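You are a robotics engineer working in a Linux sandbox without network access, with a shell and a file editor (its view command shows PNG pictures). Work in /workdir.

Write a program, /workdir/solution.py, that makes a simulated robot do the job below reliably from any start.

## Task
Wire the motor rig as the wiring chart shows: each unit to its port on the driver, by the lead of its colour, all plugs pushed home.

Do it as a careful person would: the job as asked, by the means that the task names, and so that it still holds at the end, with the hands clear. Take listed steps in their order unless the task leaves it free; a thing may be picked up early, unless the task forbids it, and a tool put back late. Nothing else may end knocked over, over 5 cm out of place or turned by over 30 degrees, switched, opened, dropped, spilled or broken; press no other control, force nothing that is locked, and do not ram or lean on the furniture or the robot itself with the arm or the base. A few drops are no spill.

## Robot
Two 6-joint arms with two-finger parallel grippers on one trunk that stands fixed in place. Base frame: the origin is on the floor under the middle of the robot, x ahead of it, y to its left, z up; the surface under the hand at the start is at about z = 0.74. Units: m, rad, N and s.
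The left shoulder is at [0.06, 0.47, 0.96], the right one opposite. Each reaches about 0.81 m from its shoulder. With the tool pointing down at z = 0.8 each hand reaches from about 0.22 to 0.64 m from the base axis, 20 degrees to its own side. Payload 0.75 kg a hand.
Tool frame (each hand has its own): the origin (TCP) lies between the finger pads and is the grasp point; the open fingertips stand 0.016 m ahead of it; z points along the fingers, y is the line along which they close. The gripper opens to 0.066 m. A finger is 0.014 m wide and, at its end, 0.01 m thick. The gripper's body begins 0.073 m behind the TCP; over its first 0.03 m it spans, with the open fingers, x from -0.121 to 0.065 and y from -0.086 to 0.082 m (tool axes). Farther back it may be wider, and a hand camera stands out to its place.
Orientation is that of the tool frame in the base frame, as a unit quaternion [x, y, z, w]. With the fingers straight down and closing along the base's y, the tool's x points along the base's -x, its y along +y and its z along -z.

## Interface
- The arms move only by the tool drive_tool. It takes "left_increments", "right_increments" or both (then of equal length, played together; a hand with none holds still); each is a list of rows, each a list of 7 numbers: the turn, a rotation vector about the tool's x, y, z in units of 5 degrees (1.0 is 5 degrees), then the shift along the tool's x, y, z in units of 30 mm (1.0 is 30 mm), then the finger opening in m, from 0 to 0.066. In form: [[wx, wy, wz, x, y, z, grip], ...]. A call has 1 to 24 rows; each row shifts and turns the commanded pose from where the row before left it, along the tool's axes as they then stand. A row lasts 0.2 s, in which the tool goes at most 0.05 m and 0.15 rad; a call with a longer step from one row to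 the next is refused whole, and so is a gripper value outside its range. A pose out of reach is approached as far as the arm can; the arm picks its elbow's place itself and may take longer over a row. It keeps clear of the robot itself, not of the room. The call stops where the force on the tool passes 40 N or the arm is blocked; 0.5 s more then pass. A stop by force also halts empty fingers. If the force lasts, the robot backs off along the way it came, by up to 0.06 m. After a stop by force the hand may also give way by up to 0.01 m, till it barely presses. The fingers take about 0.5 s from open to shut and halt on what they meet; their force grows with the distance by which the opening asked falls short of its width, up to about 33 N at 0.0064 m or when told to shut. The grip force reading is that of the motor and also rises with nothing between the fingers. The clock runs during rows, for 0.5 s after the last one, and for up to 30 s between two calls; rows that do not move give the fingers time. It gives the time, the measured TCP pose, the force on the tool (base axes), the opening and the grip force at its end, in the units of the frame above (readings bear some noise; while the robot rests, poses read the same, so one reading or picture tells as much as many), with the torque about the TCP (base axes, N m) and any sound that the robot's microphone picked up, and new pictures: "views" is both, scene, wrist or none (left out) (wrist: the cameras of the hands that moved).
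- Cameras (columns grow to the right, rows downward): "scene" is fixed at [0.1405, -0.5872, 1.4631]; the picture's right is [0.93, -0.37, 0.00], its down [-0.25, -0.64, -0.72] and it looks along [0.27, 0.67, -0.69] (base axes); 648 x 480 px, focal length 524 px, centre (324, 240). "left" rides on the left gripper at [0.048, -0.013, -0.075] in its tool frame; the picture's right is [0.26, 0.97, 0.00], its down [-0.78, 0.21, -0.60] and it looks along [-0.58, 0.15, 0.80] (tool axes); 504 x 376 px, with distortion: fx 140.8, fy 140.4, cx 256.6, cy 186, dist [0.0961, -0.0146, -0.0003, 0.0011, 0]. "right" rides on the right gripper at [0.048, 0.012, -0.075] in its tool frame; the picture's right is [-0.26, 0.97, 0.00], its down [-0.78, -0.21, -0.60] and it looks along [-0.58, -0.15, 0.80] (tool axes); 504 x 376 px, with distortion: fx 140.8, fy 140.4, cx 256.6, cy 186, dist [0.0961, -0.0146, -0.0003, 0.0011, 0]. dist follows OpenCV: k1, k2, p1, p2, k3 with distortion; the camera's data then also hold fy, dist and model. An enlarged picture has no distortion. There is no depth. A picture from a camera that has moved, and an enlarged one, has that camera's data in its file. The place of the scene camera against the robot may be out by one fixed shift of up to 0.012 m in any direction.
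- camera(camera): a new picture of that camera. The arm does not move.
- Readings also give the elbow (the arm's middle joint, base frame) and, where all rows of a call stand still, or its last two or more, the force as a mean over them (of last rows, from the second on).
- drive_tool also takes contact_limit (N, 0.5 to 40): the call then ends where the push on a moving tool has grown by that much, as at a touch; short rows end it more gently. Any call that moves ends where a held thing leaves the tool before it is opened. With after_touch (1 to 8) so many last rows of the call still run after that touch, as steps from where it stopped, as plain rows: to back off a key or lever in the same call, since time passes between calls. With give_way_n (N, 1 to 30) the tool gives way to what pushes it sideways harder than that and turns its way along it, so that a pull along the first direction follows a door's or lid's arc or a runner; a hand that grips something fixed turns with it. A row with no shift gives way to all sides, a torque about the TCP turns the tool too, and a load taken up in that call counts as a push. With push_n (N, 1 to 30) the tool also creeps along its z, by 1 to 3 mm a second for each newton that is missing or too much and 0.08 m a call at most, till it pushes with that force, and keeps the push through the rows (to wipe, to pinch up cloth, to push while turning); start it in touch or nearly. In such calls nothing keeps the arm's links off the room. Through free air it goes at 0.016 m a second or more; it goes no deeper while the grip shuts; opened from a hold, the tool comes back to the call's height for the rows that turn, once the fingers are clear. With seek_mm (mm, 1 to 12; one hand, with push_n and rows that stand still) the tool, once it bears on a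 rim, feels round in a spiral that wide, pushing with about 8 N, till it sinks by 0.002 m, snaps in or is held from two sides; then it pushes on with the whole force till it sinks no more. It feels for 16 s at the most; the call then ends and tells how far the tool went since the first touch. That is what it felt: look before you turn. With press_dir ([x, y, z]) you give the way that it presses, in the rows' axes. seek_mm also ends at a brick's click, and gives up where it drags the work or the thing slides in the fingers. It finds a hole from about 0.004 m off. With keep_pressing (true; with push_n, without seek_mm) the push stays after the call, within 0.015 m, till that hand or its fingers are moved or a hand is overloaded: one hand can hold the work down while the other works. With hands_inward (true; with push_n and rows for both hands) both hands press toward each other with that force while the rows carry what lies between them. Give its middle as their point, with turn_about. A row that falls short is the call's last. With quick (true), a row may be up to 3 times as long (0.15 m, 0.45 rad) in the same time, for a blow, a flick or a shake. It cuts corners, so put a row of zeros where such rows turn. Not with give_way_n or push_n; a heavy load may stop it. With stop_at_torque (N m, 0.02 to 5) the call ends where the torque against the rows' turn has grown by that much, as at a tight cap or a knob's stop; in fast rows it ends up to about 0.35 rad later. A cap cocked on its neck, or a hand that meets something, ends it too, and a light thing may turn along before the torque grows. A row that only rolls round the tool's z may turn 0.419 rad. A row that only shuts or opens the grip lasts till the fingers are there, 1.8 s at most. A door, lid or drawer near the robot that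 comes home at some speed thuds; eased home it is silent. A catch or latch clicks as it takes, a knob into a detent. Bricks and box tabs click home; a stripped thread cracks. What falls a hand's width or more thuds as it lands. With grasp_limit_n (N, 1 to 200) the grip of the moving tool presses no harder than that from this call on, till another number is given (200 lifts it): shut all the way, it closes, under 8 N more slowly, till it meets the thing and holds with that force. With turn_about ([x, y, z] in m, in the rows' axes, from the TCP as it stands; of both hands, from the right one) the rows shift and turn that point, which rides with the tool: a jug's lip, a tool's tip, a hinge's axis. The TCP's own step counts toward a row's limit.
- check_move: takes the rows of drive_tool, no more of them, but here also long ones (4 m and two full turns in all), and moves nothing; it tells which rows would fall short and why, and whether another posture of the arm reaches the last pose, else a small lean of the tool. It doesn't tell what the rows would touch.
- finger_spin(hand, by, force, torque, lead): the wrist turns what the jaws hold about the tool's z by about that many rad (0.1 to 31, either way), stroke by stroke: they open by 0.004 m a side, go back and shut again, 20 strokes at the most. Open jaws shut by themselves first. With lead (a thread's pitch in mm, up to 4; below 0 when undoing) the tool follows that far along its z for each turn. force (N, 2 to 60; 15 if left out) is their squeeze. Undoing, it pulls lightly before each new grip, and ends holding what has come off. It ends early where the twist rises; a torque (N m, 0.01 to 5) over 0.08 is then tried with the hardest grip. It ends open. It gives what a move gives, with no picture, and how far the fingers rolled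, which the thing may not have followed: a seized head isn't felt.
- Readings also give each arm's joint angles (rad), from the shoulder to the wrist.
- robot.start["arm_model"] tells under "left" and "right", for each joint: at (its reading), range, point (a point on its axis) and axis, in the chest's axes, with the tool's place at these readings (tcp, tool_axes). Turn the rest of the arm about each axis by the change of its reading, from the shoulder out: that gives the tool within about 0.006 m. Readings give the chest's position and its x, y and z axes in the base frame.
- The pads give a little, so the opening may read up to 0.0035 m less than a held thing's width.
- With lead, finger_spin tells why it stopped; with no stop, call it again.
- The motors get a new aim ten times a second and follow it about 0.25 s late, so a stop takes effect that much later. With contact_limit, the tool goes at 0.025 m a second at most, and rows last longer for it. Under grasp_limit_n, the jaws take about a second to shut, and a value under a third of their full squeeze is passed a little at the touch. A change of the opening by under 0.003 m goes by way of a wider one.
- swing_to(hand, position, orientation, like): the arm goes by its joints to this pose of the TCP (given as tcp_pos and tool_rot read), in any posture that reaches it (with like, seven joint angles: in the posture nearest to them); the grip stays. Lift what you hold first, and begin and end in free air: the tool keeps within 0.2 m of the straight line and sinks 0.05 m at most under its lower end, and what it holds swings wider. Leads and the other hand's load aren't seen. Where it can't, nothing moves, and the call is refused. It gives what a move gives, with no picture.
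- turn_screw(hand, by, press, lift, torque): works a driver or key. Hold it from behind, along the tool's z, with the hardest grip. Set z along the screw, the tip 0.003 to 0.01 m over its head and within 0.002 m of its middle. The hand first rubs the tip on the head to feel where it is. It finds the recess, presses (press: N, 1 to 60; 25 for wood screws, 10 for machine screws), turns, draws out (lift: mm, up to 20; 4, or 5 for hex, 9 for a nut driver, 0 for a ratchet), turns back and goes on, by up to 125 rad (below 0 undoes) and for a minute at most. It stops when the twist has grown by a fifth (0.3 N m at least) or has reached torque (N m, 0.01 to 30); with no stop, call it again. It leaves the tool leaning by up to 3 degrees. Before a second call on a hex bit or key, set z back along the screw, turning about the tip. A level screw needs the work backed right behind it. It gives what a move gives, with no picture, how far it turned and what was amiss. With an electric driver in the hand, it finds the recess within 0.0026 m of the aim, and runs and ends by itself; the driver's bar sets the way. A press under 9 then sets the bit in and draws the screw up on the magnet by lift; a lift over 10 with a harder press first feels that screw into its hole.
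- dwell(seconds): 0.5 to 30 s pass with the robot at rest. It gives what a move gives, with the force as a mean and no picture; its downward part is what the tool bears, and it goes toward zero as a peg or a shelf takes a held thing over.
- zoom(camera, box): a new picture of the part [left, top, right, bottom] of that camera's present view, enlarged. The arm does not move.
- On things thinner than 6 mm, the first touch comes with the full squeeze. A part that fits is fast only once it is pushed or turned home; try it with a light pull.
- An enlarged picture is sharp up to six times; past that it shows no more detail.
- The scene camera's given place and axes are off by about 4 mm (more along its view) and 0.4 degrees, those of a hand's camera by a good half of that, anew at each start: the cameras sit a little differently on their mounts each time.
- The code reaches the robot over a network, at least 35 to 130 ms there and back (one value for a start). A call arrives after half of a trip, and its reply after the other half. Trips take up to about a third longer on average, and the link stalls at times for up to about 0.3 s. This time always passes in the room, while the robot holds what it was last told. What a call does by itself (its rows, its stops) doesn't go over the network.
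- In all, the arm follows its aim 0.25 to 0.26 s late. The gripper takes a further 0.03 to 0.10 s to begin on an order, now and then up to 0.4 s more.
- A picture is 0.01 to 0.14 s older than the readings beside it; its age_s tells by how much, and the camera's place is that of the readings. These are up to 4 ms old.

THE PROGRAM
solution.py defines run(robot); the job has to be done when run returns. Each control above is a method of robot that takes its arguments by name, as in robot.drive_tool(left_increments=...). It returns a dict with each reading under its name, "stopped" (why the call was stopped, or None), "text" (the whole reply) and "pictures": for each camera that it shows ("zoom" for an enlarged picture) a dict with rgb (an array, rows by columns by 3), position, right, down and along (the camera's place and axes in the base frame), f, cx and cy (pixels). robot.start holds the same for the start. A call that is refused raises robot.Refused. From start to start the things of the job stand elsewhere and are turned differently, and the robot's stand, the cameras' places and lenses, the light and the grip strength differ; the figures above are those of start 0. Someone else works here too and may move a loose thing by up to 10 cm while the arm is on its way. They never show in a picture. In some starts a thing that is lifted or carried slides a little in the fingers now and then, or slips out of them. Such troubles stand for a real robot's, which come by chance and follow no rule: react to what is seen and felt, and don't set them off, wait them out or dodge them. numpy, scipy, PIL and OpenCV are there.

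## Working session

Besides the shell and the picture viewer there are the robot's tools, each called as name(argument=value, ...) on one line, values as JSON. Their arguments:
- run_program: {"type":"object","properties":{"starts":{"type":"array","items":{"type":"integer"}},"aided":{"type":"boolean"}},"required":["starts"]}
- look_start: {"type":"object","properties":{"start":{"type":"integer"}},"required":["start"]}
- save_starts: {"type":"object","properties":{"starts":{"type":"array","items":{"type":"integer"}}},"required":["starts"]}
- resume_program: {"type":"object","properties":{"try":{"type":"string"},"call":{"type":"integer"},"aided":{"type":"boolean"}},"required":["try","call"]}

Start 0 reads:
time_s: 0.0
left_tcp_pos: [0.3425, 0.2393, 1.0699]
left_tool_rot: [0.001, 1.0, 0.003, -0.005]
left_ft_force: [-0.7, 0.4, 0.0]
left_moment: [-0.02, 0.0, -0.02]
left_opening: 0.0661
left_grasp_force: 0.2
left_joint angles: [0.684, 0.028, 0.0, 1.504, 0.003, 1.621, 0.681]
left_elbow: [0.1117, 0.4275, 1.2591]
right_tcp_pos: [0.2824, -0.0672, 1.0772]
right_tool_rot: [0.0, 1.0, -0.006, -0.003]
right_ft_force: [0.3, 0.1, 0.2]
right_moment: [0.02, 0.01, 0.03]
right_opening: 0.066
right_grasp_force: 0.1
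right_joint angles: [1.066, 0.391, 0.0, 0.972, 0.0, 1.792, 1.066]
right_elbow: [0.1413, -0.3239, 1.2142]
chest position: [0.0002, -0.0, 0.9601]
chest axes: [[1.0, 0.0004, 0.0], [-0.0004, 1.0, 0.0], [0.0, 0.0, 1.0]]
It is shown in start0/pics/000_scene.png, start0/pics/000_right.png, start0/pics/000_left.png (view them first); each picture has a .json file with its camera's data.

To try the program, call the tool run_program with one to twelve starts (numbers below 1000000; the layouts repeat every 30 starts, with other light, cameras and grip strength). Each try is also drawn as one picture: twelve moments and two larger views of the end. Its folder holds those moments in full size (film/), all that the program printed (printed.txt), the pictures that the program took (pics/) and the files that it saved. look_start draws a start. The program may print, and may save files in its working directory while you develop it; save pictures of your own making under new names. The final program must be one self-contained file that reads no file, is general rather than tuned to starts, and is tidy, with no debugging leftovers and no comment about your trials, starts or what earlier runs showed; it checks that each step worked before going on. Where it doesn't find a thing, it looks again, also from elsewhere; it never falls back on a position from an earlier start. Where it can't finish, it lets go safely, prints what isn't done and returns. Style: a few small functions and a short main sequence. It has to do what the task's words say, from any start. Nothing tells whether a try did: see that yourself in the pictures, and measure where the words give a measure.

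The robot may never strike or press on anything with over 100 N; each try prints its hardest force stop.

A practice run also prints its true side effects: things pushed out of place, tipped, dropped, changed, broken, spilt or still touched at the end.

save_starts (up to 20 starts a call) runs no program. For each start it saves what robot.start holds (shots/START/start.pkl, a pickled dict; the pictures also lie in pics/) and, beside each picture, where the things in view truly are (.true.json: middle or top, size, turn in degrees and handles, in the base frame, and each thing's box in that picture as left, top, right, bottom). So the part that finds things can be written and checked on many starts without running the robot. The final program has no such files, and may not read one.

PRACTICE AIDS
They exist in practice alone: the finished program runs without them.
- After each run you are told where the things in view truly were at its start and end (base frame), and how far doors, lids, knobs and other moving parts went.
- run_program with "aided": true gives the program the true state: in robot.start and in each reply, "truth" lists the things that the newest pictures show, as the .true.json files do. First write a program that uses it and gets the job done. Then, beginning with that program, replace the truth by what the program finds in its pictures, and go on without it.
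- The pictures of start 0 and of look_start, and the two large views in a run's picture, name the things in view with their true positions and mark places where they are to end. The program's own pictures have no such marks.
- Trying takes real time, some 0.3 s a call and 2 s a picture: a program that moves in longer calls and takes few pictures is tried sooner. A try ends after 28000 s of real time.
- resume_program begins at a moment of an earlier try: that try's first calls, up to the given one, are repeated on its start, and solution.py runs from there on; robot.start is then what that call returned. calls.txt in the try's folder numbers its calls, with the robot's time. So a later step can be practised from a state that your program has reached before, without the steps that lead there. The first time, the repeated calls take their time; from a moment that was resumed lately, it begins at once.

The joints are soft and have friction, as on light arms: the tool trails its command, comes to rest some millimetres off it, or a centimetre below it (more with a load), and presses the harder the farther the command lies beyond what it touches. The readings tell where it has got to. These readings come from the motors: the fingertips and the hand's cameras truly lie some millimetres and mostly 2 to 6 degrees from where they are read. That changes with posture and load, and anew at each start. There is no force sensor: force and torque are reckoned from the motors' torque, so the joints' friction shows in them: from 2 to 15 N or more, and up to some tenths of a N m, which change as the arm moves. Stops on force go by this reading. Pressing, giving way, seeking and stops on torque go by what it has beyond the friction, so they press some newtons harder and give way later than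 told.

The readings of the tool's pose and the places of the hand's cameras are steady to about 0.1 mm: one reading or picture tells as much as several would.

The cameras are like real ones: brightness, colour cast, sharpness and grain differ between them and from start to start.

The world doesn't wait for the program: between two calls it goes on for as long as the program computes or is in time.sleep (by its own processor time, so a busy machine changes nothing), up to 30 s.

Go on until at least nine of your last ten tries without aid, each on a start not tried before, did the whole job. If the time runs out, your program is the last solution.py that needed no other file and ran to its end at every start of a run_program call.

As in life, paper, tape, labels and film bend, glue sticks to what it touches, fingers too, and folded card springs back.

```bash
cd /workdir && ls -laR . | head -50 && cat start0/pics/*.json
```

```text
.:
total 16
drwxr-xr-x  4 agent agent 4096 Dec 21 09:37 .
drwxr-xr-x 22 root  root  4096 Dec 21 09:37 ..
drwxr-xr-x  2 agent agent 4096 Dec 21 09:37 pics
drwxr-xr-x  3 agent agent 4096 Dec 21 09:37 start0

./pics:
total 8
drwxr-xr-x 2 agent agent 4096 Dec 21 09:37 .
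drwxr-xr-x 4 agent agent 4096 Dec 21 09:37 ..

./start0:
total 12
drwxr-xr-x 3 agent agent 4096 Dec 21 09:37 .
drwxr-xr-x 4 agent agent 4096 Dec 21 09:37 ..
drwxr-xr-x 2 agent agent 4096 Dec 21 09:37 pics

./start0/pics:
total 988
drwxr-xr-x 2 agent agent   4096 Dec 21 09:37 .
drwxr-xr-x 3 agent agent   4096 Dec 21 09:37 ..
-rw-r--r-- 1 agent agent    276 Jan  1  1970 000_left.json
-rw-r--r-- 1 agent agent 268546 Jan  1  1970 000_left.png
-rw-r--r-- 1 agent agent    280 Jan  1  1970 000_right.json
-rw-r--r-- 1 agent agent 254407 Jan  1  1970 000_right.png
-rw-r--r-- 1 agent agent    199 Jan  1  1970 000_scene.json
-rw-r--r-- 1 agent agent 461940 Jan  1  1970 000_scene.png
{"position": [0.2957, 0.2267, 1.1455], "right": [-0.2555, 0.9667, 0.0098], "down": [0.782, 0.2007, 0.5901], "along": [0.5685, 0.1585, -0.8073], "f": 140.8, "cx": 256.6, "cy": 186.0, "fy": 140.4, "dist": [0.0961, -0.0146, -0.0003, 0.0011, 0], "model": "radial", "age_s": 0.045}{"position": [0.2348, -0.0537, 1.1534], "right": [0.2551, 0.9669, -0.0109], "down": [0.7791, -0.1988, 0.5945], "along": [0.5726, -0.1601, -0.8041], "f": 140.8, "cx": 256.6, "cy": 186.0, "fy": 140.4, "dist": [0.0961, -0.0146, -0.0003, 0.0011, 0], "model": "radial", "age_s": 0.024}{"position": [0.1405, -0.5872, 1.4631], "right": [0.9304, -0.3666, 0.0], "down": [-0.2528, -0.6414, -0.7244], "along": [0.2656, 0.6739, -0.6894], "f": 524.5, "cx": 324.0, "cy": 240.0, "age_s": 0.076}
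```

View /workdir/start0/pics/000_scene.png

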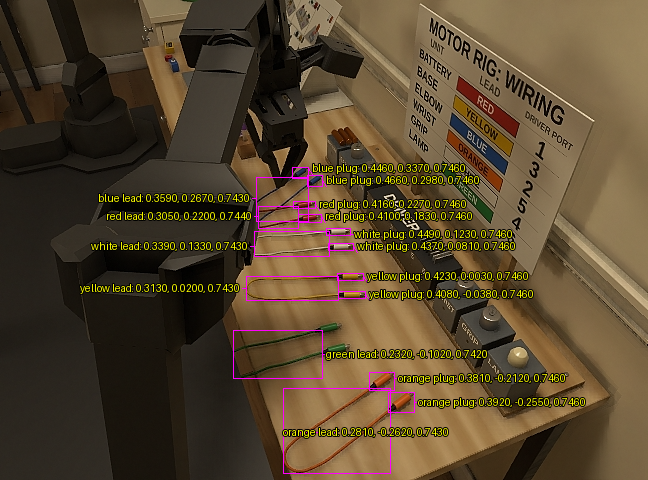

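View /workdir/start0/pics/000_right.png

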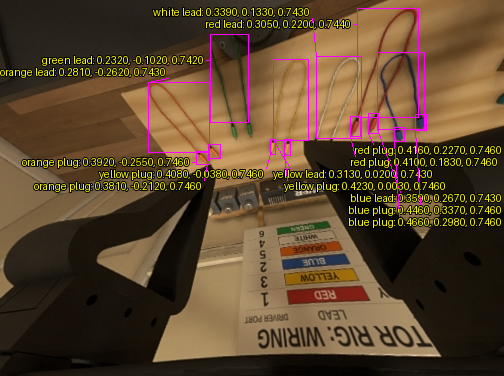

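View /workdir/start0/pics/000_left.png

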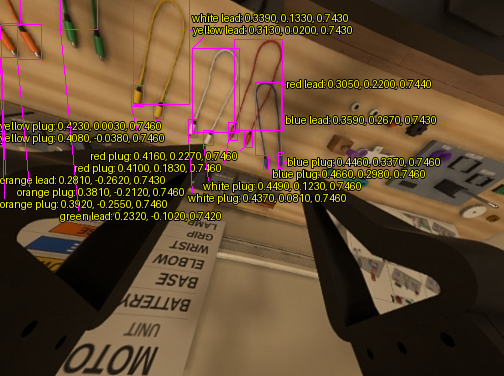

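save_starts(starts=[0,1,2,3,4,5,6,7,8,9,10,11,12,13,14,15,16,17,18,19])

```text
shots/0: start.pkl, pics/000_scene.true.json, pics/000_right.true.json, pics/000_left.true.json
shots/1: start.pkl, pics/000_scene.true.json, pics/000_right.true.json, pics/000_left.true.json
shots/2: start.pkl, pics/000_scene.true.json, pics/000_right.true.json, pics/000_left.true.json
shots/3: start.pkl, pics/000_scene.true.json, pics/000_right.true.json, pics/000_left.true.json
shots/4: start.pkl, pics/000_scene.true.json, pics/000_right.true.json, pics/000_left.true.json
shots/5: start.pkl, pics/000_scene.true.json, pics/000_right.true.json, pics/000_left.true.json
shots/6: start.pkl, pics/000_scene.true.json, pics/000_right.true.json, pics/000_left.true.json
shots/7: start.pkl, pics/000_scene.true.json, pics/000_right.true.json, pics/000_left.true.json
shots/8: start.pkl, pics/000_scene.true.json, pics/000_right.true.json, pics/000_left.true.json
shots/9: start.pkl, pics/000_scene.true.json, pics/000_right.true.json, pics/000_left.true.json
shots/10: start.pkl, pics/000_scene.true.json, pics/000_right.true.json, pics/000_left.true.json
shots/11: start.pkl, pics/000_scene.true.json, pics/000_right.true.json, pics/000_left.true.json
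shots/12: start.pkl, pics/000_scene.true.json, pics/000_right.true.json, pics/000_left.true.json
shots/13: start.pkl, pics/000_scene.true.json, pics/000_right.true.json, pics/000_left.true.json
shots/14: start.pkl, pics/000_scene.true.json, pics/000_right.true.json, pics/000_left.true.json
shots/15: start.pkl, pics/000_scene.true.json, pics/000_right.true.json, pics/000_left.true.json
shots/16: start.pkl, pics/000_scene.true.json, pics/000_right.true.json, pics/000_left.true.json
shots/17: start.pkl, pics/000_scene.true.json, pics/000_right.true.json, pics/000_left.true.json
shots/18: start.pkl, pics/000_scene.true.json, pics/000_right.true.json, pics/000_left.true.json
shots/19: start.pkl, pics/000_scene.true.json, pics/000_right.true.json, pics/000_left.true.json
```

```bash
cd /workdir && ls -R shots | head -40; nproc; free -g; python3 -c "import cv2, scipy, numpy, PIL; print(cv2.__version__, scipy.__version__, numpy.__version__, PIL.__version__)"; python3 --version; pip list 2>/dev/null
```

```text
shots:
0
1
10
11
12
13
14
15
16
17
18
19
2
3
4
5
6
7
8
9

shots/0:
pics
start.pkl

shots/0/pics:
000_left.json
000_left.png
000_left.true.json
000_right.json
000_right.png
000_right.true.json
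000_scene.json
000_scene.png
000_scene.true.json

shots/1:
pics
start.pkl
2
               total        used        free      shared  buff/cache   available
Mem:               3           0           3           0           0           3
Swap:              0           0           0
4.12.0 1.16.1 2.3.5 12.3.0
Python 3.13.15
```

```bash
cd /workdir && cat shots/0/pics/000_scene.true.json; echo; cat shots/0/pics/000_left.true.json; echo; python3 -c "
import pickle
d=pickle.load(open('shots/0/start.pkl','rb'))
for k,v in d.items():
    if k=='pictures':
        for c,p in v.items(): print(c,{a:(b if a!='rgb' else b.shape) for a,b in p.items()})
    else: print(k,v)
"
```

```text
{"time_s": 0.0, "things": [{"name": "red lead", "centre": [0.305, 0.22, 0.744], "corners": [[0.232, 0.213, 0.742], [0.389, 0.186, 0.746], [0.394, 0.229, 0.746], [0.236, 0.246, 0.743]], "top_z": 0.746, "box": [258, 206, 298, 228]}, {"name": "red plug", "centre": [0.416, 0.227, 0.746], "size": [0.012, 0.012, 0.048], "yaw": -97.0, "tilt": 90, "foot_top_z": [0.739, 0.753], "box": [293, 201, 315, 208]}, {"name": "red plug", "centre": [0.41, 0.183, 0.746], "size": [0.012, 0.012, 0.048], "yaw": -98.0, "tilt": 90, "foot_top_z": [0.74, 0.752], "box": [298, 214, 321, 222]}, {"name": "yellow lead", "centre": [0.313, 0.02, 0.743], "corners": [[0.24, 0.033, 0.742], [0.387, -0.031, 0.746], [0.402, 0.011, 0.746], [0.251, 0.06, 0.742]], "top_z": 0.746, "box": [246, 276, 338, 300]}, {"name": "yellow plug", "centre": [0.423, 0.003, 0.746], "size": [0.012, 0.012, 0.048], "yaw": -110.0, "tilt": 90, "foot_top_z": [0.74, 0.752], "box": [337, 273, 363, 280]}, {"name": "yellow plug", "centre": [0.408, -0.038, 0.746], "size": [0.012, 0.012, 0.048], "yaw": -110.0, "tilt": 90, "foot_top_z": [0.74, 0.752], "box": [338, 291, 365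, 298]}, {"name": "blue lead", "centre": [0.359, 0.267, 0.743], "corners": [[0.29, 0.248, 0.742], [0.302, 0.218, 0.742], [0.447, 0.288, 0.746], [0.427, 0.327, 0.746]], "top_z": 0.746, "box": [256, 177, 308, 221]}, {"name": "blue plug", "centre": [0.446, 0.337, 0.746], "size": [0.012, 0.012, 0.048], "yaw": -63.0, "tilt": 90, "foot_top_z": [0.74, 0.752], "box": [292, 167, 308, 178]}, {"name": "blue plug", "centre": [0.466, 0.298, 0.746], "size": [0.012, 0.012, 0.048], "yaw": -63.0, "tilt": 90, "foot_top_z": [0.74, 0.752], "box": [307, 175, 322, 186]}, {"name": "orange lead", "centre": [0.281, -0.262, 0.743], "corners": [[0.207, -0.264, 0.742], [0.214, -0.292, 0.742], [0.371, -0.26, 0.746], [0.36, -0.218, 0.746]], "top_z": 0.746, "box": [283, 388, 390, 473]}, {"name": "orange plug", "centre": [0.381, -0.212, 0.746], "size": [0.012, 0.012, 0.048], "yaw": -75.0, "tilt": 90, "foot_top_z": [0.74, 0.752], "box": [369, 372, 394, 390]}, {"name": "orange plug", "centre": [0.392, -0.255, 0.746], "size": [0.012, 0.012, 0.048], "yaw": -75.0, "tilt": 90, "foot_top_z": [0.74, 0.752], "box": [388, 392, 414, 412]}, {"name": "white lead", "centre": [0.339, 0.133, 0.743], "corners": [[0.269, 0.134, 0.742], [0.416, 0.087, 0.746], [0.428, 0.129, 0.746], [0.276, 0.165, 0.742]], "top_z": 0.746, "box": [254, 231, 329, 256]}, {"name": "white plug", "centre": [0.449, 0.123, 0.746], "size": [0.012, 0.012, 0.048], "yaw": -106.0, "tilt": 90, "foot_top_z": [0.74, 0.752], "box": [326, 228, 350, 235]}, {"name": "white plug", "centre": [0.437, 0.081, 0.746], "size": [0.012, 0.012, 0.048], "yaw": -106.0, "tilt": 90, "foot_top_z": [0.74, 0.752], "box": [328, 243, 353, 250]}, {"name": "green lead", "centre": [0.232, -0.102, 0.742], "corners": [[0.163, -0.114, 0.74], [0.317, -0.132, 0.746], [0.321, -0.089, 0.746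], [0.165, -0.083, 0.74]], "top_z": 0.746, "box": [233, 330, 322, 378]}]}
{"time_s": 0.0, "things": [{"name": "red lead", "centre": [0.305, 0.22, 0.744], "corners": [[0.232, 0.213, 0.742], [0.389, 0.186, 0.746], [0.394, 0.229, 0.746], [0.236, 0.246, 0.743]], "top_z": 0.746, "box": [234, 39, 282, 130]}, {"name": "red plug", "centre": [0.416, 0.227, 0.746], "size": [0.012, 0.012, 0.048], "yaw": -97.0, "tilt": 90, "foot_top_z": [0.739, 0.753], "box": [244, 130, 252, 147]}, {"name": "red plug", "centre": [0.41, 0.183, 0.746], "size": [0.012, 0.012, 0.048], "yaw": -98.0, "tilt": 90, "foot_top_z": [0.74, 0.752], "box": [228, 122, 237, 140]}, {"name": "yellow lead", "centre": [0.313, 0.02, 0.743], "corners": [[0.24, 0.033, 0.742], [0.387, -0.031, 0.746], [0.402, 0.011, 0.746], [0.251, 0.06, 0.742]], "top_z": 0.746, "box": [133, -4, 189, 104]}, {"name": "yellow plug", "centre": [0.423, 0.003, 0.746], "size": [0.012, 0.012, 0.048], "yaw": -110.0, "tilt": 90, "foot_top_z": [0.74, 0.752], "box": [153, 101, 163, 119]}, {"name": "yellow plug", "centre": [0.408, -0.038, 0.746], "size": [0.012, 0.012, 0.048], "yaw": -110.0, "tilt": 90, "foot_top_z": [0.74, 0.752], "box": [131, 85, 143, 106]}, {"name": "blue lead", "centre": [0.359, 0.267, 0.743], "corners": [[0.29, 0.248, 0.742], [0.302, 0.218, 0.742], [0.447, 0.288, 0.746], [0.427, 0.327, 0.746]], "top_z": 0.746, "box": [255, 82, 281, 155]}, {"name": "blue plug", "centre": [0.446, 0.337, 0.746], "size": [0.012, 0.012, 0.048], "yaw": -63.0, "tilt": 90, "foot_top_z": [0.74, 0.752], "box": [278, 152, 283, 168]}, {"name": "blue plug", "centre": [0.466, 0.298, 0.746], "size": [0.012, 0.012, 0.048], "yaw": -63.0, "tilt": 90, "foot_top_z": [0.74, 0.752], "box": [263, 155, 268, 169]}, {"name": "orange lead", "centre": [0.281, -0.262, 0.743],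 "corners": [[0.207, -0.264, 0.742], [0.214, -0.292, 0.742], [0.371, -0.26, 0.746], [0.36, -0.218, 0.746]], "top_z": 0.746, "box": [-9, -12, 20, 25]}, {"name": "orange plug", "centre": [0.381, -0.212, 0.746], "size": [0.012, 0.012, 0.048], "yaw": -75.0, "tilt": 90, "foot_top_z": [0.74, 0.752], "box": [17, 24, 41, 59]}, {"name": "orange plug", "centre": [0.392, -0.255, 0.746], "size": [0.012, 0.012, 0.048], "yaw": -75.0, "tilt": 90, "foot_top_z": [0.74, 0.752], "box": [-8, 23, 17, 57]}, {"name": "white lead", "centre": [0.339, 0.133, 0.743], "corners": [[0.269, 0.134, 0.742], [0.416, 0.087, 0.746], [0.428, 0.129, 0.746], [0.276, 0.165, 0.742]], "top_z": 0.746, "box": [192, 48, 239, 132]}, {"name": "white plug", "centre": [0.449, 0.123, 0.746], "size": [0.012, 0.012, 0.048], "yaw": -106.0, "tilt": 90, "foot_top_z": [0.74, 0.752], "box": [203, 130, 213, 145]}, {"name": "white plug", "centre": [0.437, 0.081, 0.746], "size": [0.012, 0.012, 0.048], "yaw": -106.0, "tilt": 90, "foot_top_z": [0.74, 0.752], "box": [188, 119, 197, 137]}, {"name": "green lead", "centre": [0.232, -0.102, 0.742], "corners": [[0.163, -0.114, 0.74], [0.317, -0.132, 0.746], [0.321, -0.089, 0.746], [0.165, -0.083, 0.74]], "top_z": 0.746, "box": [60, -13, 97, 29]}]}
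stopped None
text time_s: 0.0
left_tcp_pos: [0.3425, 0.2393, 1.0699]
left_tool_rot: [0.001, 1.0, 0.003, -0.005]
left_ft_force: [-0.7, 0.4, 0.0]
left_moment: [-0.02, 0.0, -0.02]
left_opening: 0.0661
left_grasp_force: 0.2
left_joint angles: [0.684, 0.028, 0.0, 1.504, 0.003, 1.621, 0.681]
left_elbow: [0.1117, 0.4275, 1.2591]
right_tcp_pos: [0.2824, -0.0672, 1.0772]
right_tool_rot: [0.0, 1.0, -0.006, -0.003]
right_ft_force: [0.3, 0.1, 0.2]
right_moment: [0.02, 0.01, 0.03]
right_opening: 0.066
right_grasp_force: 0.1
right_joint angles: [1.066, 0.391, 0.0, 0.972, 0.0, 1.792, 1.066]
right_elbow: [0.1413, -0.3239, 1.2142]
chest position: [0.0002, -0.0, 0.9601]
chest axes: [[1.0, 0.0004, 0.0], [-0.0004, 1.0, 0.0], [0.0, 0.0, 1.0]]
time_s 0.0
left_tcp_pos [0.3425, 0.2393, 1.0699]
left_tool_rot [0.001, 1.0, 0.003, -0.005]
left_ft_force [-0.7, 0.4, 0.0]
left_moment [-0.02, 0.0, -0.02]
left_opening 0.0661
left_grasp_force 0.2
left_joint angles [0.684, 0.028, 0.0, 1.504, 0.003, 1.621, 0.681]
left_elbow [0.1117, 0.4275, 1.2591]
right_tcp_pos [0.2824, -0.0672, 1.0772]
right_tool_rot [0.0, 1.0, -0.006, -0.003]
right_ft_force [0.3, 0.1, 0.2]
right_moment [0.02, 0.01, 0.03]
right_opening 0.066
right_grasp_force 0.1
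right_joint angles [1.066, 0.391, 0.0, 0.972, 0.0, 1.792, 1.066]
right_elbow [0.1413, -0.3239, 1.2142]
chest position [0.0002, -0.0, 0.9601]
chest axes [[1.0, 0.0004, 0.0], [-0.0004, 1.0, 0.0], [0.0, 0.0, 1.0]]
scene {'position': array([ 0.1405, -0.5872,  1.4631]), 'right': array([ 0.9304, -0.3666,  0.    ]), 'down': array([-0.2528, -0.6414, -0.7244]), 'along': array([ 0.2656,  0.6739, -0.6894]), 'f': 524.5, 'cx': 324.0, 'cy': 240.0, 'age_s': 0.076, 'rgb': (480, 648, 3)}
right {'position': array([ 0.2348, -0.0537,  1.1534]), 'right': array([ 0.2551,  0.9669, -0.0109]), 'down': array([ 0.7791, -0.1988,  0.5945]), 'along': array([ 0.5726, -0.1601, -0.8041]), 'f': 140.8, 'cx': 256.6, 'cy': 186.0, 'fy': 140.4, 'dist': array([ 0.0961, -0.0146, -0.0003,  0.0011,  0.    ]), 'model': 'radial', 'age_s': 0.024, 'rgb': (376, 504, 3)}
left {'position': array([0.2957, 0.2267, 1.1455]), 'right': array([-0.2555,  0.9667,  0.0098]), 'down': array([0.782 , 0.2007, 0.5901]), 'along': array([ 0.5685,  0.1585, -0.8073]), 'f': 140.8, 'cx': 256.6, 'cy': 186.0, 'fy': 140.4, 'dist': array([ 0.0961, -0.0146, -0.0003,  0.0011,  0.    ]), 'model': 'radial', 'age_s': 0.045, 'rgb': (376, 504, 3)}
arm_model {'left': {'at': [0.68382, 0.0274, 0.0, 1.50535, 0.00262, 1.62141, 0.68138], 'range': [[-3.05433, 3.05433], [-1.81514, 1.22173], [0.0, 0.0], [0.03491, 3.10669], [-3.05433, 3.05433], [-1.8326, 2.19911], [-3.05433, 3.05433]], 'point': [[0.06, 0.47, -0.048], [0.06, 0.47, 0.0], [0.06, 0.47, 0.0], [0.1125, 0.4272, 0.2983], [0.2674, 0.301, 0.3059], [0.3449, 0.2378, 0.3097], [0.3437, 0.2384, 0.205]], 'axis': [[0.0, 0.0, -1.0], [0.6317, 0.7752, 0.0], [0.0, 0.0, 0.0], [0.6317, 0.7752, 0.0], [-0.7746, 0.6313, -0.0382], [0.6318, 0.7751, -0.0027], [0.0113, -0.0058, 0.9999]], 'slides': [False, False, False, False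, False, False, False], 'tcp': [0.3427, 0.239, 0.11], 'tool_axes': [[-0.9999, 0.0018, 0.0105], [0.0018, 1.0, 0.0057], [-0.0105, 0.0058, -0.9999]]}, 'right': {'at': [1.06675, 0.39026, 0.0, 0.97215, -0.00017, 1.79228, 1.06605], 'range': [[-3.05433, 3.05433], [-1.81514, 1.22173], [0.0, 0.0], [0.03491, 3.10669], [-3.05433, 3.05433], [-1.8326, 2.19911], [-3.05433, 3.05433]], 'point': [[0.06, -0.47, -0.0481], [0.06, -0.47, 0.0], [0.06, -0.47, 0.0], [0.1417, -0.3218, 0.2548], [0.2362, -0.1505, 0.2962], [0.2835, -0.0648, 0.3169], [0.2829, -0.0661, 0.2121]], 'axis': [[0.0, 0.0, 1.0], [-0.8756, 0.483, 0.0], [0.0, 0.0, 0.0], [-0.8756, 0.483, 0.0], [0.4726, 0.8566, 0.2069], [-0.8756, 0.4831, -0.0001], [-0.0063, -0.0115, -0.9999]], 'slides': [False, False, False, False, False, False, False], 'tcp': [0.2823, -0.0672, 0.1171], 'tool_axes': [[-1.0, 0.0002, 0.0055], [0.0002, 0.9999, -0.0115], [-0.0055, -0.0115, -0.9999]]}}
```

save_starts(starts=[20,21,22,23,24,25,26,27,28,29])

```text
shots/20: start.pkl, pics/000_scene.true.json, pics/000_right.true.json, pics/000_left.true.json
shots/21: start.pkl, pics/000_scene.true.json, pics/000_right.true.json, pics/000_left.true.json
shots/22: start.pkl, pics/000_scene.true.json, pics/000_right.true.json, pics/000_left.true.json
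shots/23: start.pkl, pics/000_scene.true.json, pics/000_right.true.json, pics/000_left.true.json
shots/24: start.pkl, pics/000_scene.true.json, pics/000_right.true.json, pics/000_left.true.json
shots/25: start.pkl, pics/000_scene.true.json, pics/000_right.true.json, pics/000_left.true.json
shots/26: start.pkl, pics/000_scene.true.json, pics/000_right.true.json, pics/000_left.true.json
shots/27: start.pkl, pics/000_scene.true.json, pics/000_right.true.json, pics/000_left.true.json
shots/28: start.pkl, pics/000_scene.true.json, pics/000_right.true.json, pics/000_left.true.json
shots/29: start.pkl, pics/000_scene.true.json, pics/000_right.true.json, pics/000_left.true.json
```

```bash
cd /workdir && mkdir -p v && python3 -c "
from PIL import Image
for k in range(5):
    M=Image.new('RGB',(648*3,480*2))
    for i in range(6):
        M.paste(Image.open(f'shots/{k*6+i}/pics/000_scene.png'),((i%3)*648,(i//3)*480))
    M.save(f'v/scenes{k}.png')
"
python3 - <<'E'
import json,glob,collections
for s in range(30):
    names=collections.OrderedDict()
    for c in ['scene','left','right']:
        for t in json.load(open(f'/workdir/shots/{s}/pics/000_{c}.true.json'))['things']:
            names[(t['name'],tuple(t.get('centre',t.get('top',[]))))]=t
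    print(s,[ (k[0],k[1]) for k in names if 'plug' not in k[0] and 'lead' not in k[0]], len([k for k in names if 'lead' in k[0]]))
E
```

```text
0 [] 6
1 [] 6
2 [] 6
3 [] 6
4 [] 6
5 [] 6
6 [] 6
7 [] 6
8 [] 6
9 [] 6
10 [] 6
11 [] 6
12 [] 6
13 [] 6
14 [] 6
15 [] 6
16 [] 6
17 [] 6
18 [] 6
19 [] 6
20 [] 6
21 [] 6
22 [] 6
23 [] 6
24 [] 6
25 [] 6
26 [] 6
27 [] 6
28 [] 6
29 [] 6
```

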